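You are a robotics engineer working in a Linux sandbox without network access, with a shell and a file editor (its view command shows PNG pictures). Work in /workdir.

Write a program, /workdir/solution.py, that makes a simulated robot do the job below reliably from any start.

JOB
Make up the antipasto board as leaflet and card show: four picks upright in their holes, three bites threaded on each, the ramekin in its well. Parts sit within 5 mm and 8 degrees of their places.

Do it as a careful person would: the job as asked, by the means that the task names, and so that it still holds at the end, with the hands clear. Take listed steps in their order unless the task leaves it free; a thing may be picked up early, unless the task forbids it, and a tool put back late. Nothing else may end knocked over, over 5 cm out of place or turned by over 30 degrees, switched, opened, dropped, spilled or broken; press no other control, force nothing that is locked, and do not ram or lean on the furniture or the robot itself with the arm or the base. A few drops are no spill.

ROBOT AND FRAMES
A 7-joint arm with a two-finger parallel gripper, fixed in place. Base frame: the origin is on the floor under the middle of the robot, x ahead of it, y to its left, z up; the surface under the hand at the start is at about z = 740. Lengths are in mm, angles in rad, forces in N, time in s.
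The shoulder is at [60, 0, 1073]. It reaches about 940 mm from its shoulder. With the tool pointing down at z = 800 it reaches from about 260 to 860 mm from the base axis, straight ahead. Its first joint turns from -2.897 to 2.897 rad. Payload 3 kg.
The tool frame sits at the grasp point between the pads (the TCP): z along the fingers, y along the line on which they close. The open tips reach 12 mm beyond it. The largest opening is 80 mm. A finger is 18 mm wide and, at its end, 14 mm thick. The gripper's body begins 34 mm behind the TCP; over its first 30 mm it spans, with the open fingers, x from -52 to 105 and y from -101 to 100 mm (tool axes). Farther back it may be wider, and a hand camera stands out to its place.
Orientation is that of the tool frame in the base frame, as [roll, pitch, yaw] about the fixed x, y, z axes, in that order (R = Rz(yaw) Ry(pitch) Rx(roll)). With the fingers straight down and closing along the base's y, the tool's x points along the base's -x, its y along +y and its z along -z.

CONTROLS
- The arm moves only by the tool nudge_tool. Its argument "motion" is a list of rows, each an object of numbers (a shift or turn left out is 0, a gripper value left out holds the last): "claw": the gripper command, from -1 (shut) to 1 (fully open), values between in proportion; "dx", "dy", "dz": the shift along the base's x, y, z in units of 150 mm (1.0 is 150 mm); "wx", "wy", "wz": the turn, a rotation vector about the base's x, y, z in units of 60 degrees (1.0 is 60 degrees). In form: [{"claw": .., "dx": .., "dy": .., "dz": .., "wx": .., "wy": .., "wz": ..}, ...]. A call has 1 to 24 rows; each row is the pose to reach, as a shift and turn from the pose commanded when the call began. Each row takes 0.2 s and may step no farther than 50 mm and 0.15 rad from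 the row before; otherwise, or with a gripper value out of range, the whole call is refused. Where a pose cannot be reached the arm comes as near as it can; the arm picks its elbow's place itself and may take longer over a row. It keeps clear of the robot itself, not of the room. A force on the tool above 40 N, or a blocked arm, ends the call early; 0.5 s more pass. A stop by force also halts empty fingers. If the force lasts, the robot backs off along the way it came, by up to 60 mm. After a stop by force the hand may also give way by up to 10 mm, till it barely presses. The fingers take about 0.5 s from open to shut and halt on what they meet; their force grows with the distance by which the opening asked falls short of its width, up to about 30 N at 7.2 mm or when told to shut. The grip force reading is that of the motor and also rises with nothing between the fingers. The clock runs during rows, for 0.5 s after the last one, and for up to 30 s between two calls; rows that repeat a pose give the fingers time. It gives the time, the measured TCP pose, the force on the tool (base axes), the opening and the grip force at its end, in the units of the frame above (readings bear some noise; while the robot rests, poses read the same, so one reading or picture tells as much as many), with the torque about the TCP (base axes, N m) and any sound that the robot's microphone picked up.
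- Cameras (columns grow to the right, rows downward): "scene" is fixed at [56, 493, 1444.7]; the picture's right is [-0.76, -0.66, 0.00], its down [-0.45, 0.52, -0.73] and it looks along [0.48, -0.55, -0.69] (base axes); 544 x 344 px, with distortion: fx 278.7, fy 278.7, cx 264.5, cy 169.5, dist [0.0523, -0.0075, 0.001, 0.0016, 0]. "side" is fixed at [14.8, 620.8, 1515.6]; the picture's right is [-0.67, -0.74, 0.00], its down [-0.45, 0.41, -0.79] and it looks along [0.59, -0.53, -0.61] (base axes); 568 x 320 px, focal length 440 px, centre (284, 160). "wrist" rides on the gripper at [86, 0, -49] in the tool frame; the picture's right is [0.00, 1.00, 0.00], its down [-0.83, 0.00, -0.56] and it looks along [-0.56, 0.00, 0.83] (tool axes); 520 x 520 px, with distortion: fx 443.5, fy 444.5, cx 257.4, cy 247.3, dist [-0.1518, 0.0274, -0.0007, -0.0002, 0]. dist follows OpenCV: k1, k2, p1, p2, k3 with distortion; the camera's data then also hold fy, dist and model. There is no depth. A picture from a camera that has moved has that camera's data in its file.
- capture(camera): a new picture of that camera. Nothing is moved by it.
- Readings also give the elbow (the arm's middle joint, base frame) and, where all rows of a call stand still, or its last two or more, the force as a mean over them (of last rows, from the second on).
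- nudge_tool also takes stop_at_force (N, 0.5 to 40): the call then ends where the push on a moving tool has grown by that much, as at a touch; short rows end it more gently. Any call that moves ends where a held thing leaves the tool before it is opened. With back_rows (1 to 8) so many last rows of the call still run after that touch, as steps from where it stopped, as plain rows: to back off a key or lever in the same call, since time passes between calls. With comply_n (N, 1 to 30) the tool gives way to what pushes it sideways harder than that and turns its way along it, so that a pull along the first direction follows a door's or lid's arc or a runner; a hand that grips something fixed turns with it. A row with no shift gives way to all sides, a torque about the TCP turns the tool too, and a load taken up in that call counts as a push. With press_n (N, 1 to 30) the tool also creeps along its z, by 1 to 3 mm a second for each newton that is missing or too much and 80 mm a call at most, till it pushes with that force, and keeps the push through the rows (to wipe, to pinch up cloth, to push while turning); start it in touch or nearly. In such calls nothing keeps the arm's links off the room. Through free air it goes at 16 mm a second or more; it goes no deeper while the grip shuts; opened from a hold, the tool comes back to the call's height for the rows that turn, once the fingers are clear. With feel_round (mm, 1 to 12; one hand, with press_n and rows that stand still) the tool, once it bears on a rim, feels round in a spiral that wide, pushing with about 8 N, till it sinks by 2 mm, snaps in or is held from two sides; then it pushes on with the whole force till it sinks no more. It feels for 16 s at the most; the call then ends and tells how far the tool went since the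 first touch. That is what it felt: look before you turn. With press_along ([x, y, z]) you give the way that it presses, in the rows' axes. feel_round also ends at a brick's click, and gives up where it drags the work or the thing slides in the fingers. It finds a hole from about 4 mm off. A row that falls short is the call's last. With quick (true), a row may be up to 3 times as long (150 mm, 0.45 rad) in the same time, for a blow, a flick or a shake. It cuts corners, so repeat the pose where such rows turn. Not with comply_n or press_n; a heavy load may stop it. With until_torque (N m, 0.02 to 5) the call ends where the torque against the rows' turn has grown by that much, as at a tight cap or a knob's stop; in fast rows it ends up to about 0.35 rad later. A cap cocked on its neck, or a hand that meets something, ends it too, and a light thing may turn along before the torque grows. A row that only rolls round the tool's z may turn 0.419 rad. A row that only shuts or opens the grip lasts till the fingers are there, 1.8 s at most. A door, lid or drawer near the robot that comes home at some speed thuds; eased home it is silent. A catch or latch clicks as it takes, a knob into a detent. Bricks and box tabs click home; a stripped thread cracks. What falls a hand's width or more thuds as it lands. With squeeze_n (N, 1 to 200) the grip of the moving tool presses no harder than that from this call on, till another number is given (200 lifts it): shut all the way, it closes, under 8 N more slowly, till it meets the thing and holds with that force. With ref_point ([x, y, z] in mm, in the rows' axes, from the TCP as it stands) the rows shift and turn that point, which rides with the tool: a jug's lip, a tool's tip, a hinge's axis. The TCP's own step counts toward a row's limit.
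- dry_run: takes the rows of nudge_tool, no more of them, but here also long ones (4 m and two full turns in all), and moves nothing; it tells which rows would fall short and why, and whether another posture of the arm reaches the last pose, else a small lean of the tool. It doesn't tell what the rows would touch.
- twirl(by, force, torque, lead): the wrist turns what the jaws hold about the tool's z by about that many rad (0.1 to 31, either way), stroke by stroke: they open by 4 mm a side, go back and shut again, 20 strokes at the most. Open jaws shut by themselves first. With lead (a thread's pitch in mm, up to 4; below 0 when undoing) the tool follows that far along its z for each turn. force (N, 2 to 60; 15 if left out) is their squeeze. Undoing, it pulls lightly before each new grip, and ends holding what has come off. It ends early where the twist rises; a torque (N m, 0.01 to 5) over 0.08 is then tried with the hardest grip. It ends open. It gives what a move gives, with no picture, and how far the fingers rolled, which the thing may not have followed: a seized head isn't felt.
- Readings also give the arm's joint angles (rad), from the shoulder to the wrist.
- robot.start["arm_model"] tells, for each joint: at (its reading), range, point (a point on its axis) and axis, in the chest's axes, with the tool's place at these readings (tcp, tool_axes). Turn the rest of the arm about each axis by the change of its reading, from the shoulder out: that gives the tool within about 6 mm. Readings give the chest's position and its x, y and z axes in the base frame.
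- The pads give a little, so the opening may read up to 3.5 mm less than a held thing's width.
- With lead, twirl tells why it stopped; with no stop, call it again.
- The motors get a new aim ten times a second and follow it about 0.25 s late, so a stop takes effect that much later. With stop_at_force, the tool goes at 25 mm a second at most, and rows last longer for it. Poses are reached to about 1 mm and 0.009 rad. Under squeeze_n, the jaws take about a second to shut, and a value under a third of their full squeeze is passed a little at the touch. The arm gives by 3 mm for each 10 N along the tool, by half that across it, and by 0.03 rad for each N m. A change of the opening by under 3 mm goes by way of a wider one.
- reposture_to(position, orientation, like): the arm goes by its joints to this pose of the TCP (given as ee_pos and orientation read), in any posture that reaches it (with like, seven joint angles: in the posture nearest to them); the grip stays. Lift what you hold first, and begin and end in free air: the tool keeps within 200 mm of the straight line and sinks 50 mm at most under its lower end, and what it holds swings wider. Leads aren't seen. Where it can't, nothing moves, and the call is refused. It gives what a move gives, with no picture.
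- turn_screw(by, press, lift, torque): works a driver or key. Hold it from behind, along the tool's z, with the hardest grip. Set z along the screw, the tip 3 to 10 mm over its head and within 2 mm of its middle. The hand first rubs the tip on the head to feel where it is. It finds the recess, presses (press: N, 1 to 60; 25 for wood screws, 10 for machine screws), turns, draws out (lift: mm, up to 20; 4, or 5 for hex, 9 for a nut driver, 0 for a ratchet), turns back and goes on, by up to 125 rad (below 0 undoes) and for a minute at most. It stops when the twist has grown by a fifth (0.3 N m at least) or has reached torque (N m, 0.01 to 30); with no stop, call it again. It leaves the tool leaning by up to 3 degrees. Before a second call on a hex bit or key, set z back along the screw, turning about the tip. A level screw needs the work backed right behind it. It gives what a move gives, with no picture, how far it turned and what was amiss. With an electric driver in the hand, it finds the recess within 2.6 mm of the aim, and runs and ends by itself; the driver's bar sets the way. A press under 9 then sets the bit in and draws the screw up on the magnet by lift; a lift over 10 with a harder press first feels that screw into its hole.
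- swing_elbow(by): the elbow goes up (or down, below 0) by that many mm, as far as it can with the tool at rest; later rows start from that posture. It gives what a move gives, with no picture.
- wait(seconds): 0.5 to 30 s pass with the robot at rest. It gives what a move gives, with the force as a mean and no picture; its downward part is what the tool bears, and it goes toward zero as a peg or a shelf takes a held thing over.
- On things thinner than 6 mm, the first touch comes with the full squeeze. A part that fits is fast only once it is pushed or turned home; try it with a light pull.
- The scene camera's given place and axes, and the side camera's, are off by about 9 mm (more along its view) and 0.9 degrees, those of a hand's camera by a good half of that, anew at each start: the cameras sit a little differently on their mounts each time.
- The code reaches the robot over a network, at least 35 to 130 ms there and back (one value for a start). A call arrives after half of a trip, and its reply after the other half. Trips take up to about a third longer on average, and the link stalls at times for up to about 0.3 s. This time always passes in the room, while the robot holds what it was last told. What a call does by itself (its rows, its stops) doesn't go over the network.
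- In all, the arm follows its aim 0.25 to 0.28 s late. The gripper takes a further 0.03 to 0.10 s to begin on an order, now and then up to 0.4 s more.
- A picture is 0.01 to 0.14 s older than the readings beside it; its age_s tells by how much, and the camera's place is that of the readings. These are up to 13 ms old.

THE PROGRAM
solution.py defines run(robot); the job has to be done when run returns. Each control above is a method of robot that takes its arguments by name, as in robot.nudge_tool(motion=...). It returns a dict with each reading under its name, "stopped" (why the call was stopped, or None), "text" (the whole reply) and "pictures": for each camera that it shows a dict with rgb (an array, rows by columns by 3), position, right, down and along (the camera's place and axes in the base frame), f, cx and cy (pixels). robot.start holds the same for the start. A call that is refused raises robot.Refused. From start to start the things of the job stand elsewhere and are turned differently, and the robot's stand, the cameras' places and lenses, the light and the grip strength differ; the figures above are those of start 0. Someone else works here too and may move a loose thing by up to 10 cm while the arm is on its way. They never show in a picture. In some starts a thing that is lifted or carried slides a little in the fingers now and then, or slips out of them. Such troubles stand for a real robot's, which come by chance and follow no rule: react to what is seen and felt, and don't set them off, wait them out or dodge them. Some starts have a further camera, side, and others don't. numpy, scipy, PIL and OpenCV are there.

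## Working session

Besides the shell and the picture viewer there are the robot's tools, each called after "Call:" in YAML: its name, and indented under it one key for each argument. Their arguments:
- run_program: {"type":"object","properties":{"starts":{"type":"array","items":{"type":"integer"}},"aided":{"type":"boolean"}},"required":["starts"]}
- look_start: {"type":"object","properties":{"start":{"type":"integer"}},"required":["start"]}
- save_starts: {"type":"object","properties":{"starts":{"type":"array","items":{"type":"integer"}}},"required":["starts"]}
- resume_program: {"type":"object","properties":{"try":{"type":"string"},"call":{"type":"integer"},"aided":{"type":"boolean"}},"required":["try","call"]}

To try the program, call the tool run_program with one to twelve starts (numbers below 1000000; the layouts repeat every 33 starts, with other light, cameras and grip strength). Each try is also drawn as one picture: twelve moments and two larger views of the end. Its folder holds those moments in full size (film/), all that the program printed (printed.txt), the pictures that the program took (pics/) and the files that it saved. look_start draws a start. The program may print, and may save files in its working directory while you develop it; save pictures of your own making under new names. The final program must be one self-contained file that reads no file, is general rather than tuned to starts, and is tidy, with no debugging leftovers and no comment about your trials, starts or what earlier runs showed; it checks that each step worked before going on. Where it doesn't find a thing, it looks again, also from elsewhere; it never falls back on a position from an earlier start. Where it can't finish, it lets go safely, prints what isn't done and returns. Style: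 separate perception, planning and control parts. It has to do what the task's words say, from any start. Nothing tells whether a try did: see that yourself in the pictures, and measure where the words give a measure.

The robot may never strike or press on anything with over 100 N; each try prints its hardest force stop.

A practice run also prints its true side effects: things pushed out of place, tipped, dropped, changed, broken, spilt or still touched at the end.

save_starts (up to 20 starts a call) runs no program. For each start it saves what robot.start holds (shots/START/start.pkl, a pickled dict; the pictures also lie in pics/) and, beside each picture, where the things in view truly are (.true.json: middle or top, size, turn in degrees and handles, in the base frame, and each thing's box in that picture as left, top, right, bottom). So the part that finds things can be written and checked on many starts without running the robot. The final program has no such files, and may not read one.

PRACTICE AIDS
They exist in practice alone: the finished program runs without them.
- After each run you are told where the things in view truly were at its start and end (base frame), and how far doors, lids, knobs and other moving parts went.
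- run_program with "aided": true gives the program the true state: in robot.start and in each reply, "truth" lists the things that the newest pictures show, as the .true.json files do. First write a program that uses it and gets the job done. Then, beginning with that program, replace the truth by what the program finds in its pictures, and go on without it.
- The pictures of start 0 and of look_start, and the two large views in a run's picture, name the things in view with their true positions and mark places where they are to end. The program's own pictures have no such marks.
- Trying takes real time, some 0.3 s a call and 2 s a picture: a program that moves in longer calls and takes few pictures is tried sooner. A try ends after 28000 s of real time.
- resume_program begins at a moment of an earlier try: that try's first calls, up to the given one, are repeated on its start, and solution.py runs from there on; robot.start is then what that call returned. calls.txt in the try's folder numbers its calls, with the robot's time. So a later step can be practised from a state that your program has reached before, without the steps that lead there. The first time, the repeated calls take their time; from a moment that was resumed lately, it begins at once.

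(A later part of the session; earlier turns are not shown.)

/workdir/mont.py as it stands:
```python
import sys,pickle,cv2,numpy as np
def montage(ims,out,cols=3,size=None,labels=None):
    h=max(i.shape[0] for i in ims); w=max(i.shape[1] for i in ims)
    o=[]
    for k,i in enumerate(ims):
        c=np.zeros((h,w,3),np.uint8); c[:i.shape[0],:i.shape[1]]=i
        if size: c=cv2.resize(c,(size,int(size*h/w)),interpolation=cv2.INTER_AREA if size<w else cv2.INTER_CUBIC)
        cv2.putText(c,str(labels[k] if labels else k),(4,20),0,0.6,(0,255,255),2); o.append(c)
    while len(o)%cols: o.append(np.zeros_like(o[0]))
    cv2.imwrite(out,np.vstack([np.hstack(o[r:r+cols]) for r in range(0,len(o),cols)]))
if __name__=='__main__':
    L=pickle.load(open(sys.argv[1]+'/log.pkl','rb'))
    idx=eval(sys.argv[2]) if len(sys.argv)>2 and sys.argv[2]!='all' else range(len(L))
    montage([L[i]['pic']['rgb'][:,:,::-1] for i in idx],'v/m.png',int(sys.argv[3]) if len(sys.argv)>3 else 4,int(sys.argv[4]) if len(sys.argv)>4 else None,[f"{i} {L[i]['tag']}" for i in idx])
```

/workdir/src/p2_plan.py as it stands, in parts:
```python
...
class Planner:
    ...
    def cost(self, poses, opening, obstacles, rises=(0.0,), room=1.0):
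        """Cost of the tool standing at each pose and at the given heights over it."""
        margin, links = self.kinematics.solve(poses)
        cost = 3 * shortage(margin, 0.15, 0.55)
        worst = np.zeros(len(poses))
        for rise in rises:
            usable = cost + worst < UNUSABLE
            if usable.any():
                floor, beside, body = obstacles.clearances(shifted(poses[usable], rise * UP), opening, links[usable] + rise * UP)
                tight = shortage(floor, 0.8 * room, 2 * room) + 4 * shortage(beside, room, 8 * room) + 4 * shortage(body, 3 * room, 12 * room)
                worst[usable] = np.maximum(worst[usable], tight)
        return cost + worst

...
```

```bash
        if not self.holds(kind):
            raise Setback(f"the {kind.name} slipped out of the fingers")
        result = measure_held(view, kind, held, slide, 0.02)
        if result.share > 0.3:
            self.load = (kind, inverse(view.tool) @ result.pose)

    def check_board(self, view):
        """Makes sure that the board is where it was."""
        result = fit([view], board_patches(self.world), self.world.board, level_spread(3, 0.02), (8, 4, 2))
        if result.tried > 60 and (result.share < 0.25 or norm((result.pose - self.world.board)[:3, 3]) > 3):
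            raise Setback("the board has moved")

    def put_in(self, slot):
        """Carries the held thing over its place, works it in, lets go and checks it."""
        arm, kind = self.arm, slot.kind
        seat = self.planner.placing(slot, self.load[1])
        if seat is None:
            raise Setback(f"cannot reach the place with the {kind.name} held like this")
        goal = seat @ self.load[1]
        bottom = goal[2, 3] - kind.height / 2
        mouth = self.world.board[2, 3] + (PICK_TIP if kind in BITES else 0) - bottom
        self.go(shifted(seat, (self.world.board[2, 3] + PICK_TIP + 18 - bottom) * UP))
        view = self.view()
        self.check_load(view, 2.0)
        self.check_board(view)
        self.work_in(kind, goal, mouth)
        arm.set_fingers(jaw_opening(kind))
        self.load, slot.filled = None, True
        arm.rise(self.world.board[2, 3] + PICK_TIP + 45 - arm.aim[2, 3])
        if not self.in_place(slot, self.view()) and not self.in_place(slot, self.look_at((self.world.board @ slot.pose)[:3, 3], 230, tilt=-0.2)):
            slot.filled = False
            raise Setback("it did not end in its place")

    def work_in(self, kind, goal, mouth):
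        """Lowers the held thing by `mouth` into its goal, trying round about where it meets the rim."""
        arm = self.arm
        pitch = 3.0 if kind in BITES else 1.0
        ring = [(np.cos(a), np.sin(a)) for a in np.array([0, 3, 1, 4, 2, 5]) * np.pi / 3]
        for offset in [(0, 0)] * 2 + ring + [(1.9 * y, 1.9 * x) for x, y in ring]:
            seat = shifted(goal @ inverse(self.load[1]), pitch * np.append(offset, 0))
            arm.move([shifted(seat, (mouth + 7) * UP)], 25.0)
            floor = seat[2, 3] - (0 if kind in BITES else 2)
            left = arm.lower(floor, 4.0, 2.0)
            if left > 3 and left < mouth + 1:
                left = arm.lower(floor, 9.0, 1.5)
            if not self.holds(kind):
                raise Setback(f"the {kind.name} slipped out of the fingers")
            if left < mouth - 9:
                return
            arm.rise(6)
            self.check_load(self.view(), 1.0)
        raise Setback(f"the {kind.name} would not go in")

    def in_place(self, slot, view):
        pose = self.world.board @ slot.pose
        spread = (1.5, 1.5, 4, 0.02, 0.02, 0.3 if slot.kind.square else LOCKED)
        result = fit([view], standing_patches(slot.kind, HOLE_DEPTH), pose, spread, (8, 4, 2))
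        return result.share > 0.25 and norm((result.pose - pose)[:3, 3]) < 4

    def recover(self):
        """Gets the hand empty and clear after a setback."""
        arm = self.arm
        arm.forget_aim()
        if self.load and self.holds(self.load[0]):
            raise Setback("still holding")
        self.load = None
        arm.set_fingers(max(arm.opening + 12, arm.asked_opening))
        if arm.aim[2, 3] < 920:
            arm.rise(920 - arm.aim[2, 3])

    def report(self):
        missing = [slot.label for slot in self.world.slots if not slot.filled]
        print("Not done: " + ", ".join(missing) if missing else "The board is made up.")


def run(robot):
    job = Job(robot)
    try:
        job.run()
    except Setback as setback:
        print(f"Giving up: {setback}")
    job.report()
E
cat > dev_tail.py <<'E'


import pickle as _pk, sys as _sys, traceback as _tb, time as _tm
_run=run; _LOG=[]; _NOTE=open('trace.txt','w')
def _n(*a):
    print(*a,file=_NOTE); _NOTE.flush()
def _tag():
    f=_sys._getframe(2); names=[]; extra={}
    while f:
        if type(f.f_locals.get('self')).__name__=='Job':
            names.append(f.f_code.co_name); job=f.f_locals['self']
            for k in ('slot','thing'):
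                o=f.f_locals.get(k)
                if o is not None and k not in extra and hasattr(o,'kind'): extra[k]=(getattr(o,'label',''),o.kind.name,o.pose.copy())
            extra['load']=job.load and (job.load[0].name,job.load[1].copy()); extra['mount']=job.camera.mount.copy(); extra['board']=job.world.board
            extra['filled']=[s.filled for s in job.world.slots]; extra['prep']=job.world.prep; extra['panels']=job.world.panels; extra['table']=job.world.table
            extra['things']=[(t.kind.name,t.pose.copy(),t.missed) for t in job.world.things]
        f=f.f_back
    return '<'.join(n for n in names if n not in ('run','fill','view')),extra
class _Proxy:
    def __init__(s,r): s._r=r; s.start=r.start; s.Refused=r.Refused; s.last=r.start; s.n=0; s.pics=0
    def __getattr__(s,name):
        def call(**kw):
            r=getattr(s._r,name)(**kw); s.n+=1; tag,extra=_tag()
            if name=='capture':
                s.pics+=1; pic=dict(r['pictures'][kw['camera']]); pic['png']=cv2.imencode('.png',pic.pop('rgb'))[1]
                last={k:v for k,v in s.last.items() if k not in('pictures','truth','text')}
                _LOG.append(dict(tag=tag,n=s.n,cam=kw['camera'],pic=pic,p=np.array(last['ee_pos']),R=Rotation.from_euler('xyz',last['orientation']).as_matrix(),truth=r.get('truth'),last=last,**extra))
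                nm=extra.get('load') and extra['load'][0]
                tr=[t for t in r.get('truth') or [] if nm and nm in t['name'] and 'board' not in t['name'] and (nm!='olive' or 'ramekin' not in t['name'])]
                msg=''
                if tr:
                    T=make_pose(last['ee_pos'],Rotation.from_euler('xyz',last['orientation']).as_rotvec()); t=min(tr,key=lambda t:norm(t['centre']-(T@extra['load'][1])[:3,3]))
                    msg='TRUE held %s tilt %s'%(np.round(transform(inverse(T),np.array([t['centre']]))[0],1),t['tilt'])
                _n(s.n,'pic',len(_LOG)-1,tag,msg)
            else:
                s.last=r; k={a:b for a,b in kw.items() if a!='motion'}
                _n(s.n,'t%.0f'%r['time_s'],name[:5],len(kw.get('motion',[])),k or '',tag,r['ee_pos'],'op',r['opening'],'F',r['wrist_force'],'q',np.round(r['joint angles'],1).tolist(),('STOP '+str(r['stopped'])[:110]) if r['stopped'] else '')
            return r
        return call
def _wrap(name,show):
    f=globals()[name]
    def g(*a,**k):
        r=f(*a,**k); _n('   ',name,show(r,*a,**k)); return r
    globals()[name]=g
_fs=lambda r:'%s tilt %.0f share %.2f/%d'%(np.round(r.pose[:3,3],1),np.degrees(tilt_of(r.pose)),r.share,r.tried)
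_fit=fit
def fit(views,patches,pose,*a,**k):
    r=_fit(views,patches,pose,*a,**k); who=_sys._getframe(1).f_code.co_name
    if who in ('pick_up','check_board','in_place','confirm'): _n('    fit',who,'d',np.round((r.pose-pose)[:3,3],1),_fs(r))
    return r
_wrap('measure',lambda r,v,t,*a:t.kind.name+' '+_fs(r))
_wrap('calibrate',lambda r,v,b:_fs(r)+' mount %s'%np.round(v[0].camera.mount[:3,3],1))
_wrap('measure_held',lambda r,v,k,h,*a:'%s was %s now %s turn %s share %.2f/%d'%(k.name,np.round(h[:3,3],1),np.round((inverse(v.tool)@r.pose)[:3,3],1),np.round(np.degrees(turn_between(h,inverse(v.tool)@r.pose)),1),r.share,r.tried))
_print=print
def print(*a,**k):
    _print(*a,**k)
    if 'file' not in k: _n('PRINT',*a)
def run(robot):
    t0=_tm.time(); p=_Proxy(robot)
    try: _run(p)
    except Exception: print(_tb.format_exc()[-900:])
    finally:
        _n('real %.0f s'%(_tm.time()-t0))
        if 'truth' in robot.start: _LOG.insert(len(_LOG),dict(cam='start',truth=robot.start['truth']))
        _pk.dump(_LOG,open('log.pkl','wb')); _pk.dump({k:v for k,v in robot.start.items()},open('start.pkl','wb'))
E
cat > build.sh <<'E'
#!/bin/bash
cd /workdir; cat src/p*.py > solution.py; [ "$1" = dev ] && cat dev_tail.py >> solution.py; python3 -m py_compile solution.py && wc -l solution.py
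E
chmod +x build.sh; ./build.sh dev
cat > t3.py <<'E'
from dev import *
for run in ('008_start0','008_start6','008_start12'):
    L,cam,V=load(run); V=V[1:]; S=pickle.load(open(f'shots/{run[9:]}/start.pkl','rb'))
    w=World(); w.board=find_board(V); w.prep=find_slab(V,PREP_BODY,PREP_SIZE); w.panels=find_panels(V,w.board); w.table=find_table(V)
    for v in V: update_things(w,v)
    P=Planner(Kinematics(S),cam,w); cur=V[2].tool
    for slot in w.slots:
        t0=time.time(); th=[t for t in w.things if t.kind is slot.kind]
        if not th: print('none',slot.label); slot.filled=True; continue
        th=th[0]; v=P.view(th.position,185,0,40); t1=time.time(); g=P.grasp(th,slot,0); t2=time.time()
        if g is None: print(slot.label,th.position,'NO GRASP'); slot.filled=True; w.things.remove(th); continue
        r=P.route(v,shifted(g.tool,50*UP),40); w.things.remove(th); pl=P.placing(slot,g.held); r2=P.route(shifted(g.tool,45*UP),shifted(pl,(772+PICK_TIP+18-(pl@g.held)[2,3]+slot.kind.height/2)*UP),30,(slot.kind,g.held))
        print(slot.label[:12],th.position.round(),'view',polar(v)[[0,2,3,5]],'g',polar(g.tool)[[3,5]],'pl',polar(pl)[[2,3]],r and len(r),r2 and [polar(c)[[0,2]].round().tolist() for c in r2[:-1]],'%.1f %.1f %.1f'%(t1-t0,t2-t1,time.time()-t2)); slot.filled=True
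E
python3 t3.py
```

```text
/dev/vda        252G  1.8G   80G   3% /
1509 solution.py
pick 1 [603. 387. 812.] view [649.37 916.11   0.1   -0.  ] g [ 0.1 -0. ] pl [861.   -0.1] 1 [] 0.2 0.6 0.1
pick 2 [618. 432. 812.] view [688.05 916.11  -0.13  -0.  ] g [-0.13 -0.  ] pl [861.    -0.01] 1 [] 0.1 0.5 0.1
pick 3 [628. 470. 812.] view [719.55 916.11  -0.1   -0.  ] g [-0.09 -0.  ] pl [861.     0.09] 1 [] 0.1 0.5 0.1
pick 4 [635. 502. 812.] view [745.93 916.11  -0.07  -0.  ] g [-0.07 -0.  ] pl [861.    -0.09] 1 [] 0.1 0.5 0.1
mozzarella o [ 710. -274.  762.] view [688.2  866.11   0.13   0.  ] g [0.12 0.  ] pl [855.   -0.1] 1 [[705.0, 912.0], [638.0, 912.0]] 0.1 0.7 0.1
salami on pi [ 579. -210.  758.] view [542.71 861.61  -0.13   0.  ] g [-0.12 -0.17] pl [860.38   0.78] 1 [[561.0, 912.0], [620.0, 912.0]] 0.1 0.4 0.1
mozzarella o [ 817. -230.  752.] view [774.3  856.11  -0.03   0.  ] g [-0.3   0.14] pl [855.64  -0.7 ] 1 [[791.0, 912.0], [637.0, 912.0]] 0.2 0.5 0.1
salami on pi [ 631. -350.  748.] view [652.5  851.61  -0.03   0.  ] g [-0.03  0.  ] pl [859.    -0.35] 1 [[480.0, 911.0], [480.0, 911.0]] 0.1 0.3 0.1
tomato on pi [ 712. -377.  752.] view [735.97 855.61  -0.     0.  ] g [0. 0.] pl [855.   -0.1] 1 [[620.0, 911.0], [620.0, 911.0]] 0.1 0.6 0.1
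cheese on pi [ 498. -114.  750.] view [456.15 855.     0.01  -0.2 ] g [-0.25 -0.17] pl [858.38  -0.01] 1 [[454.0, 912.0], [636.0, 912.0]] 0.1 0.2 0.1
tomato on pi [ 798. -161.  752.] view [738.44 855.61  -0.22   0.  ] g [-1.    0.26] pl [856.92   1.13] 1 [[480.0, 913.0], [480.0, 913.0]] 0.2 0.5 0.2
cheese on pi [ 807. -324.  750.] view [776.52 848.09   0.12   0.2 ] g [-0.41  0.26] pl [858.92  -2.97] 1 [[480.0, 913.0], [480.0, 913.0]] 0.1 0.1 0.1
olive on pic [ 523. -180.  752.] view [479.3  856.11  -0.11   0.  ] g [-0.11 -0.17] pl [855.88  -0.1 ] 1 [[497.0, 912.0], [620.0, 912.0]] 0.1 0.7 0.1
olive on pic [ 799. -114.  752.] view [710.56 850.59   0.11   0.2 ] g [-0.41 -0.  ] pl [855.    -0.01] 1 [[748.0, 956.0], [635.0, 956.0]] 0.2 0.5 0.2
olive on pic [497. 207. 752.] view [487.3  857.5   -0.08  -0.2 ] g [-0.08 -0.17] pl [855.88   0.09] 1 [[484.0, 912.0], [638.0, 912.0]] 0.1 0.7 0.1
olive on pic [555. 113. 752.] view [490.59 856.11  -0.04  -0.  ] g [-0.04 -0.17] pl [855.88  -0.09] 1 [[508.0, 912.0], [645.0, 912.0]] 0.1 0.8 0.1
ramekin in i [784. 496. 757.] view [852.92 859.2   -3.06  -0.4 ] g [-2.8 -0.7] pl [788.98  -1.03] 1 [] 0.2 0.2 0.1
pick 1 [-17. 787. 812.] view [755.19 910.56   0.38   0.2 ] g [-2.26 -0.17] pl [860.97   0.07] 3 [[791.0, 1004.0], [441.0, 1004.0]] 0.1 0.4 0.1
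pick 2 [ 61. 768. 812.] view [750.05 916.22  -0.    -0.  ] g [-0.53  0.  ] pl [861.     0.03] 1 [] 0.1 0.5 0.1
pick 3 [ 22. 778. 812.] view [760.7  916.22   0.05  -0.  ] g [ 0.05 -0.  ] pl [861.  -0.] 1 [] 0.1 0.4 0.1
none pick 4
mozzarella o [503. 208. 752.] view [492.15 857.74  -0.08  -0.2 ] g [-0.08 -0.17] pl [855.88   0.07] 1 [[490.0, 912.0], [441.0, 912.0]] 0.1 0.6 0.1
salami on pi [418. 238. 748.] view [432.43 853.24   0.06  -0.2 ] g [ 0.06 -0.17] pl [860.38   0.03] 1 [[431.0, 912.0], [497.0, 912.0]] 0.1 0.2 0.1
mozzarella o [213. 804. 752.] view [780.5  850.56   0.08   0.2 ] g [0.07 0.26] pl [856.42  -1.31] 1 [[818.0, 913.0], [552.0, 913.0]] 0.1 0.4 0.1
salami on pi [589. 542. 758.] view [739.25 861.72   0.01  -0.  ] g [ 0.01 -0.  ] pl [859.    -0.03] 1 [[757.0, 911.0], [608.0, 911.0]] 0.1 0.3 0.1
tomato on pi [731. 424. 752.] view [775.28 855.72   0.04  -0.  ] g [0.04 0.14] pl [856.14  -2.03] 1 [[620.0, 912.0], [441.0, 912.0]] 0.1 0.4 0.1
cheese on pi [350. 377. 750.] view [477.07 855.24   0.91  -0.2 ] g [-0.65 -0.17] pl [858.38   0.29] 1 [[476.0, 912.0], [497.0, 912.0]] 0.1 0.2 0.1
tomato on pi [513. 540. 762.] view [686.67 865.72   0.09  -0.  ] g [ 0.09 -0.  ] pl [855.  -0.] 1 [[705.0, 911.0], [552.0, 911.0]] 0.1 0.7 0.1
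cheese on pi [538. 607. 760.] view [754.55 863.72   0.12  -0.  ] g [-0.67 -0.  ] pl [857.     0.24] 1 [[773.0, 911.0], [608.0, 911.0]] 0.1 0.1 0.1
olive on pic [694. 319. 752.] view [691.24 856.22  -0.06  -0.  ] g [-0.06 -0.17] pl [855.88   0.07] 1 [[620.0, 912.0], [441.0, 912.0]] 0.1 0.6 0.1
olive on pic [714. 377. 752.] view [736.64 856.22  -0.    -0.  ] g [-0. -0.] pl [855.     0.03] 1 [[755.0, 956.0], [496.0, 956.0]] 0.1 0.6 0.2
olive on pic [451. 349. 752.] view [506.24 856.22  -0.06  -0.  ] g [-0.06 -0.17] pl [855.88  -0.  ] 1 [[525.0, 957.0], [552.0, 957.0]] 0.1 0.6 0.1
olive on pic [664. 532. 752.] view [766.94 850.56  -0.07   0.2 ] g [-0.06  0.26] pl [856.42  -1.34] 1 [[804.0, 913.0], [608.0, 913.0]] 0.1 0.3 0.1
none ramekin in its well
pick 1 [ 776. -252.  812.] view [740.48 916.02  -0.08   0.  ] g [-0.08  0.  ] pl [861.    -0.06] 1 [] 0.1 0.5 0.1
pick 2 [ 813. -235.  812.] view [770.55 916.02  -0.04   0.  ] g [-0.04  0.14] pl [860.98  -0.04] 1 [] 0.1 0.5 0.1
pick 3 [ 892. -198.  812.] view [816.84 910.28   0.03   0.2 ] g [0.03 0.38] pl [860.85  -1.33] 1 [] 0.1 0.3 0.1
none pick 4
mozzarella o [ 238. -694.  752.] view [697.93 856.02  -0.01   0.  ] g [-0.01  0.  ] pl [855.    -0.06] 1 [[716.0, 912.0], [698.0, 912.0]] 0.2 0.6 0.1
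salami on pi [ 368. -311.  748.] view [440.18 853.14  -0.    -0.2 ] g [-0.   -0.17] pl [860.38  -0.04] 1 [[439.0, 912.0], [643.0, 912.0]] 0.2 0.3 0.1
mozzarella o [ 537. -368.  752.] view [587.39 856.02  -0.68   0.  ] g [-0.4  -0.17] pl [855.88  -0.02] 1 [[603.0, 912.0], [586.0, 912.0]] 0.2 0.7 0.1
salami on pi [ 480. -645.  748.] view [751.48 851.52   0.06   0.  ] g [-0.21  0.  ] pl [859.     0.01] 1 [[770.0, 911.0], [529.0, 911.0]] 0.5 0.2 0.1
tomato on pi [ 211. -468.  752.] view [494.44 857.14   0.05  -0.2 ] g [ 0.05 -0.17] pl [856.38  -0.06] 1 [[493.0, 957.0], [699.0, 957.0]] 0.1 0.8 0.2
cheese on pick 2 [ 335.29 -487.44  750.  ] NO GRASP
tomato on pi [ 499. -412.  752.] view [583.66 855.52   0.03   0.  ] g [ 0.03 -0.17] pl [856.38  -0.02] 1 [[603.0, 912.0], [586.0, 912.0]] 0.2 0.9 0.1
cheese on pi [ 392. -514.  760.] view [593.76 863.52   0.05   0.  ] g [0.57 0.  ] pl [857.     0.27] 1 [[612.0, 911.0], [529.0, 911.0]] 0.3 0.2 0.1
olive on pic [ 406. -590.  762.] view [665.75 866.02   0.01   0.  ] g [0.01 0.  ] pl [855.    -0.06] 1 [[684.0, 956.0], [698.0, 956.0]] 0.2 0.7 0.2
olive on pic [ 250. -743.  752.] view [748.2  856.02  -0.01   0.  ] g [-0.01  0.  ] pl [855.    -0.04] 1 [[620.0, 912.0], [620.0, 912.0]] 0.1 0.9 0.1
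olive on pic [ 279. -786.  752.] view [777.43 850.28   0.01   0.2 ] g [0.01 0.26] pl [856.42  -1.33] 1 [[815.0, 913.0], [585.0, 913.0]] 0.3 0.5 0.2
olive on pic [ 501. -502.  752.] view [649.9  856.02  -0.07   0.  ] g [-0.06  0.  ] pl [855.     0.01] 1 [[480.0, 912.0], [480.0, 912.0]] 0.2 0.7 0.1
ramekin in i [649.  20. 757.] view [591.62 862.14   0.03  -0.2 ] g [ 0.03 -0.35] pl [788.35  -1.78] 1 [] 0.2 0.5 0.1
```

```bash
cd /workdir && sed -i 's/shortage(margin, 0.15, 0.55)/shortage(margin, 0.15, 0.45)/' src/p2_plan.py && ./build.sh dev
```

```text
1509 solution.py
```

Call:
run_program:
  starts: [14,0]
  aided: true

```text
start 14: the program ran to its end; ended at 679 s after 406 calls; force stops 0; side effects: none; picture: runs/010_start14/film.png
truly, at the start (base frame, mm): antipasto board middle [569.0, 117.0, 756.0], turned 86.0 degrees; cocktail pick middle [556.0, 441.0, 812.0], turned -98.0 degrees; cocktail pick middle [551.0, 402.0, 812.0], turned -98.0 degrees; cocktail pick middle [546.0, 362.0, 812.0], turned -98.0 degrees; cocktail pick middle [541.0, 322.0, 812.0], turned -98.0 degrees; olive ramekin middle [633.0, 342.0, 757.0], turned -161.0 degrees; mozzarella ball middle [701.0, -302.0, 762.0], turned 3.0 degrees; cherry tomato middle [447.0, -307.0, 752.0], turned -148.0 degrees; green olive middle [508.0, -221.0, 750.0], turned -88.0 degrees; salami chunk middle [772.0, -129.0, 748.0], turned -159.0 degrees; cheese cube middle [678.0, 31.0, 750.0], turned 151.0 degrees; green olive middle [677.0, -58.0, 752.0], turned -119.0 degrees; mozzarella ball middle [572.0, -192.0, 762.0], turned 88.0 degrees; cherry tomato middle [654.0, -293.0, 762.0], turned -90.0 degrees; green olive middle [634.0, -246.0, 762.0], turned 102.0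 degrees; salami chunk middle [408.0, -248.0, 748.0], turned 19.0 degrees
truly, at the end (base frame, mm): antipasto board middle [569.0, 117.0, 756.0], turned 86.0 degrees; cocktail pick middle [573.0, 165.0, 816.0], turned 140.0 degrees; cocktail pick middle [564.0, 50.0, 816.0], turned -51.0 degrees; cocktail pick middle [569.0, 108.0, 816.0], turned 167.0 degrees; cocktail pick middle [559.0, -8.0, 816.0], turned -117.0 degrees; olive ramekin middle [633.0, 342.0, 757.0], turned -161.0 degrees; mozzarella ball middle [570.0, 108.0, 798.0], turned 87.0 degrees; cherry tomato middle [447.0, -307.0, 752.0], turned -148.0 degrees; green olive middle [508.0, -221.0, 750.0], turned -88.0 degrees; salami chunk middle [573.0, 165.0, 794.0], turned -134.0 degrees; cheese cube middle [678.0, 31.0, 750.0], turned 151.0 degrees; green olive middle [677.0, -58.0, 752.0], turned -119.0 degrees; mozzarella ball middle [560.0, -8.0, 798.0], turned 143.0 degrees; cherry tomato middle [654.0, -293.0, 762.0], turned -90.0 degrees; green olive middle [634.0, -246.0, 762.0], turned 102.0 degrees; salami chunk middle [564.0, 50.0, 794.0], turned 108.0 degrees
salami on pick 4: it did not end in its place
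next part: had to look over the table again
next part: had to look over the table again
next part: had to look over the table again
salami on pick 4: the salami is not where it was
next part: had to look over the table again
salami on pick 4: the salami is not where it was
next part: had to look over the table again
salami on pick 4: the salami is not where it was
salami on pick 4: the salami is not where it was
next part: had to look over the table again
salami on pick 4: the salami is not where it was
next part: had to look over the table again
salami on pick 4: the salami is not where it was
salami on pick 4: the salami is not where it was
Giving up: the salami is not where it was
Not done: salami on pick 4, tomato on pick 1, cheese on pick 2, tomato on pick 3, cheese on pick 4, olive on pick 1, olive on pick 2, olive on pick 3, olive on pick 4, ramekin in its well

start 0: the program ran to its end; ended at 574 s after 350 calls; force stops 0; side effects: none; picture: runs/010_start0/film.png
truly, at the start (base frame, mm): antipasto board middle [686.0, 152.0, 756.0], turned 99.0 degrees; cocktail pick middle [638.0, 513.0, 812.0], turned -105.0 degrees; cocktail pick middle [628.0, 474.0, 812.0], turned -105.0 degrees; cocktail pick middle [617.0, 435.0, 812.0], turned -105.0 degrees; cocktail pick middle [607.0, 397.0, 812.0], turned -105.0 degrees; olive ramekin middle [791.0, 507.0, 757.0], turned 7.0 degrees; mozzarella ball middle [717.0, -271.0, 762.0], turned -9.0 degrees; cherry tomato middle [721.0, -376.0, 752.0], turned -49.0 degrees; green olive middle [523.0, -177.0, 752.0], turned -41.0 degrees; salami chunk middle [586.0, -206.0, 758.0], turned -76.0 degrees; cheese cube middle [498.0, -110.0, 750.0], turned -133.0 degrees; green olive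 middle [497.0, 212.0, 752.0], turned -100.0 degrees; mozzarella ball middle [826.0, -227.0, 752.0], turned -163.0 degrees; cherry tomato middle [810.0, -157.0, 752.0], turned 47.0 degrees; green olive middle [555.0, 117.0, 752.0], turned -175.0 degrees; salami chunk middle [637.0, -348.0, 748.0], turned 129.0 degrees
truly, at the end (base frame, mm): antipasto board middle [686.0, 152.0, 756.0], turned 99.0 degrees; cocktail pick middle [679.0, 200.0, 816.0], turned -43.0 degrees; cocktail pick middle [688.0, 143.0, 816.0], turned 135.0 degrees; cocktail pick middle [697.0, 86.0, 816.0], turned 114.0 degrees; cocktail pick middle [705.0, 29.0, 816.0], turned -132.0 degrees; olive ramekin middle [791.0, 507.0, 757.0], turned 7.0 degrees; mozzarella ball middle [706.0, 29.0, 798.0], turned -60.0 degrees; cherry tomato middle [721.0, -376.0, 752.0], turned -49.0 degrees; green olive middle [523.0, -177.0, 752.0], turned -41.0 degrees; salami chunk middle [696.0, 86.0, 794.0], turned -168.0 degrees; cheese cube middle [498.0, -110.0, 750.0], turned -133.0 degrees; green olive middle [497.0, 212.0, 752.0], turned -100.0 degrees; mozzarella ball middle [688.0, 143.0, 798.0], turned -154.0 degrees; cherry tomato middle [810.0, -157.0, 752.0], turned 47.0 degrees; green olive middle [555.0, 117.0, 752.0], turned -175.0 degrees; salami chunk middle [696.0, 86.0, 810.0], turned 91.0 degrees
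salami on pick 2: it did not end in its place
next part: had to look over the table again
next part: had to look over the table again
next part: had to look over the table again
next part: had to look over the table again
next part: had to look over the table again
next part: had to look over the table again
next part: had to look over the table again
next part: had to look over the table again
next part: had to look over the table again
next part: had to look over the table again
next part: had to look over the table again
next part: had to look over the table again
next part: had to look over the table again
next part: had to look over the table again
Giving up: had to look over the table again
Not done: salami on pick 4, tomato on pick 1, cheese on pick 2, tomato on pick 3, cheese on pick 4, olive on pick 1, olive on pick 2, olive on pick 3, olive on pick 4, ramekin in its well
```

```bash
cd /workdir; ls; wc -l src/*.py dev_tail.py dev.py; cat build.sh; cat src/p0_model.py
```

```text
__pycache__
build.sh
cal14_cam.npy
cal14_ee.npy
camtools.py
col.py
dev.py
dev_tail.py
exp1.py
exp2.py
exp3.py
exp4.py
exp5.py
exp6.py
kin_test.py
lib0.py
mont.py
mos.py
pics
runs
sh.py
shots
solution.py
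src
start0
t1.py
t2.py
t3.py
v
  240 src/p0_model.py
  529 src/p1_percep.py
  311 src/p2_plan.py
   87 src/p3_control.py
  276 src/p4_job.py
   66 dev_tail.py
   20 dev.py
 1529 total
#!/bin/bash
cd /workdir; cat src/p*.py > solution.py; [ "$1" = dev ] && cat dev_tail.py >> solution.py; python3 -m py_compile solution.py && wc -l solution.py
"""Makes up the antipasto board: four picks, three bites on each, then the ramekin.

The file has five parts: the model of the things, perception, planning, control and the job.
Lengths are in mm and angles in rad. A pose is a 4 x 4 matrix in the robot's base frame.
"""
from dataclasses import dataclass, field
from itertools import product

import cv2
import numpy as np
from scipy import ndimage
from scipy.spatial.transform import Rotation

# ======================================================================================
# Model: geometry helpers and the shapes of the things
# ======================================================================================

UP = np.array([0.0, 0.0, 1.0])


def make_pose(position=(0, 0, 0), turn=(0, 0, 0)):
    """Pose from a position and a rotation vector."""
    pose = np.eye(4)
    pose[:3, :3] = Rotation.from_rotvec(np.array(turn, float)).as_matrix()
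    pose[:3, 3] = position
    return pose


def yawed(yaw, position=(0, 0, 0)):
    return make_pose(position, (0, 0, yaw))


def shifted(pose, shift):
    """The pose, moved along the base axes."""
    return make_pose(shift) @ pose


def along_axis(position, axis, spin=0.0):
    """Pose whose z is the given axis and whose y is level before the spin."""
    heading = np.arctan2(axis[1], axis[0])
    tilt = np.arctan2(np.hypot(axis[0], axis[1]), axis[2])
    return yawed(heading, position) @ make_pose(turn=(0, tilt, 0)) @ yawed(spin)


def transform(pose, points):
    """Maps n points by one pose or by a stack of poses."""
    return points @ np.swapaxes(pose[..., :3, :3], -1, -2) + pose[..., None, :3, 3]


def inverse(pose):
    return np.linalg.inv(pose)


def norm(vectors):
    return np.linalg.norm(vectors, axis=-1)


def wrap(angle):
    return (angle + np.pi) % (2 * np.pi) - np.pi


def tilt_of(pose):
    """Angle between the pose's z line and the vertical."""
    return np.arccos(np.clip(np.abs(pose[..., 2, 2]), 0, 1))


def turn_between(first, second):
    """Rotation vector, in base axes, from one pose to another."""
    return Rotation.from_matrix(second[..., :3, :3] @ np.swapaxes(first[..., :3, :3], -1, -2)).as_rotvec()


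def revolved(profile, x=0.0):
    """Points on the circles of a list of (radius, height), about an upright axis at x."""
    angles = np.linspace(0, 2 * np.pi, 36, endpoint=False)
    return np.array([(x + r * np.cos(a), r * np.sin(a), z) for r, z in profile for a in angles])


def barrel(radius, pole_radius, height):
    """Points on an ellipsoid whose poles are cut flat."""
    last = np.arccos(pole_radius / radius)
    latitudes = np.linspace(-last, last, 15)
    return revolved(zip(radius * np.cos(latitudes), height / 2 * np.sin(latitudes) / np.sin(last)))


def slab(length, width, bottom, top, corner=0.0):
    """Points round a box with rounded upright edges."""
    angles = np.linspace(0, np.pi / 2, 7)
    return np.array([(sx * (length / 2 - corner + corner * np.cos(a)), sy * (width / 2 - corner + corner * np.sin(a)), z)
                     for sx, sy, z, a in product((-1, 1), (-1, 1), (bottom, top), angles)])


@dataclass(eq=False)
class Patch:
    """A convex piece of one colour. A hole shows only from the side that `facing` (z, +-1) names."""
    points: np.ndarray
    colour: str
    facing: int = 0


@dataclass(eq=False)
class Kind:
    """A sort of loose thing, with its middle at the origin and its axis along z."""
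    name: str
    colour: str
    width: float
    height: float
    patches: list
    balls: np.ndarray           # spheres (x, y, z, radius) that cover it
    squeeze: float = 15.0
    square: bool = False


def bite(name, colour, width, height, body, bulk, square=False):
    bores = [Patch(revolved([(BORE_RADIUS, side * height / 2)]), "hole", side) for side in (1, -1)]
    return Kind(name, colour, width, height, [Patch(body, colour)] + bores, np.array([[0, 0, 0, bulk]]), square=square)


BORE_RADIUS = 3.4
MOZZARELLA = bite("mozzarella", "white", 28, 25, barrel(14, 6.3, 25), 14.5)
TOMATO = bite("tomato", "red", 26, 24, barrel(13, 6, 24), 13.5)
OLIVE = bite("olive", "green", 20, 25, barrel(10, 5.5, 25), 12.0)
SALAMI = bite("salami", "red", 32, 16, revolved([(16, -8), (16, 8)]), 17.0)
CHEESE = bite("cheese", "yellow", 20, 20, slab(20, 20, -10, 10), 14.5, square=True)
BITES = (MOZZARELLA, TOMATO, OLIVE, SALAMI, CHEESE)

FOOT_LENGTH = 32.0
PICK = Kind("pick", "red", 3, 125,
            [Patch(revolved([(5, -62.5), (5, -30.5)]), "red"),
             Patch(revolved([(1.5, -30.5), (1.5, 54), (0.4, 62.5)]), "wood")],
            np.array([[0, 0, z, 5.5 if z < -30 else 2.5] for z in np.linspace(-58, 60.5, 21)]), squeeze=200.0)
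RAMEKIN = Kind("ramekin", "blue", 52, 34, [Patch(revolved([(26, -17), (26, 17)]), "blue")],
               np.array([[*point, 9.5] for point in revolved([(17.5, -9), (17.5, 10)])[::3]]), squeeze=200.0)

# What the card shows on each pick, bottom bite first, from the far end of the board to the well.
RECIPE = ((MOZZARELLA, TOMATO, OLIVE), (SALAMI, CHEESE, OLIVE)) * 2

TABLE_Z = 740.0

# Furniture has its origin in the middle of its top face. The board's x points to the well.
BOARD_SIZE = np.array([320.0, 120.0, 32.0])
HOLE_X, HOLE_RADIUS, HOLE_DEPTH = (-125.0, -67.0, -9.0, 49.0), 5.3, 18.0
WELL_X, WELL_RADIUS, WELL_DEPTH = 114.6, 27.5, 20.0
BOARD_BODY = Patch(slab(*BOARD_SIZE[:2], -BOARD_SIZE[2], 0, corner=14), "wood")
BOARD_HOLES = [Patch(revolved([(HOLE_RADIUS, 0)], x), "hole", 1) for x in HOLE_X]
BOARD_WELL = Patch(revolved([(WELL_RADIUS, 0)], WELL_X), "rim", 1)

PREP_SIZE = np.array([230.0, 185.0, 10.0])
PREP_BODY = Patch(slab(*PREP_SIZE[:2], -PREP_SIZE[2], 0), "blue")

# The pick stand, as one block round each of its sockets.
SOCKET_SIZE, SOCKET_DEPTH = np.array([54.0, 54.0, 22.0]), 12.0

# Leaflet and card are tents. Their origin is the middle of the front foot; x points behind them.
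PANEL_SIZES, PANEL_LEAN = ((420.0, 297.0), (260.0, 184.0)), 0.436


def panel_face(width, length):
    back, top = length * np.sin(PANEL_LEAN), length * np.cos(PANEL_LEAN)
    return np.array([(s * back, y, s * top) for s in np.linspace(0, 1, 12) for y in np.linspace(-width / 2, width / 2, 12)])


# The hand as boxes (lowest corner, highest corner) in the tool frame.
HAND_BODY = np.array([
    [(-21, -101, -100), (21, 101, -34)],    # palm
    [(-52, -24, -100), (-20, 24, -44)],     # lug on its back
    [(20, -15, -110), (70, 15, -68)],       # camera bracket
    [(66, -16, -92), (108, 16, -48)],       # camera
    [(-46, -46, -160), (46, 46, -98)],      # flange
], float)
FINGER_REACH = 12.0


def finger_boxes(opening):
    half = opening / 2
    right = np.array([[(-9, half, -9), (9, half + 16, FINGER_REACH)], [(-10.5, half + 6, -34), (10.5, half + 27, -9)]])
    left = np.sort(right * [1, -1, 1], axis=1)
    return np.concatenate([right, left])


def box_corners(box):
    return np.array(list(product(*np.transpose(box))))


@dataclass(eq=False)
class Thing:
    """A loose thing that has been seen, and how often it has since been looked for in vain."""
    kind: Kind
    pose: np.ndarray
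    missed: int = 0
    failures: int = 0

    @property
    def position(self):
        return self.pose[:3, 3]


@dataclass(eq=False)
class Slot:
    """A place in the finished board. Its pose is in the board's frame."""
    kind: Kind
    pose: np.ndarray
    label: str
    filled: bool = False


def leaflet_steps():
    """The places to fill, step by step: picks, bottom bites, middle bites, olives, ramekin."""
    steps = [[Slot(PICK, make_pose((x, 0, PICK.height / 2 - HOLE_DEPTH)), f"pick {i + 1}") for i, x in enumerate(HOLE_X)]]
    for level in range(3):
        steps.append([])
        for i, (x, stack) in enumerate(zip(HOLE_X, RECIPE)):
            z = FOOT_LENGTH - HOLE_DEPTH + sum(kind.height for kind in stack[:level]) + stack[level].height / 2
            steps[-1].append(Slot(stack[level], make_pose((x, 0, z)), f"{stack[level].name} on pick {i + 1}"))
    return steps + [[Slot(RAMEKIN, make_pose((WELL_X, 0, RAMEKIN.height / 2 - WELL_DEPTH)), "ramekin in its well")]]


@dataclass(eq=False)
class World:
    """What is known of the table."""
    steps: list = field(default_factory=leaflet_steps)
    table: np.ndarray = None                        # outline
    board: np.ndarray = None
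    prep: np.ndarray = None
    panels: list = field(default_factory=list)      # (pose, size)
    sockets: list = field(default_factory=list)     # where picks have stood in the stand
    things: list = field(default_factory=list)

    @property
    def slots(self):
        return [slot for step in self.steps for slot in step]

    def placed(self):
        return [Thing(slot.kind, self.board @ slot.pose) for slot in self.slots if slot.filled]

    def support_z(self, position):
        """Height of the surface under a point."""
        for pose, size in ((self.board, BOARD_SIZE), (self.prep, PREP_SIZE)):
            if pose is not None and np.all(np.abs(transform(inverse(pose), position[None])[0, :2]) < size[:2] / 2):
                return pose[2, 3]
        return TABLE_Z
```

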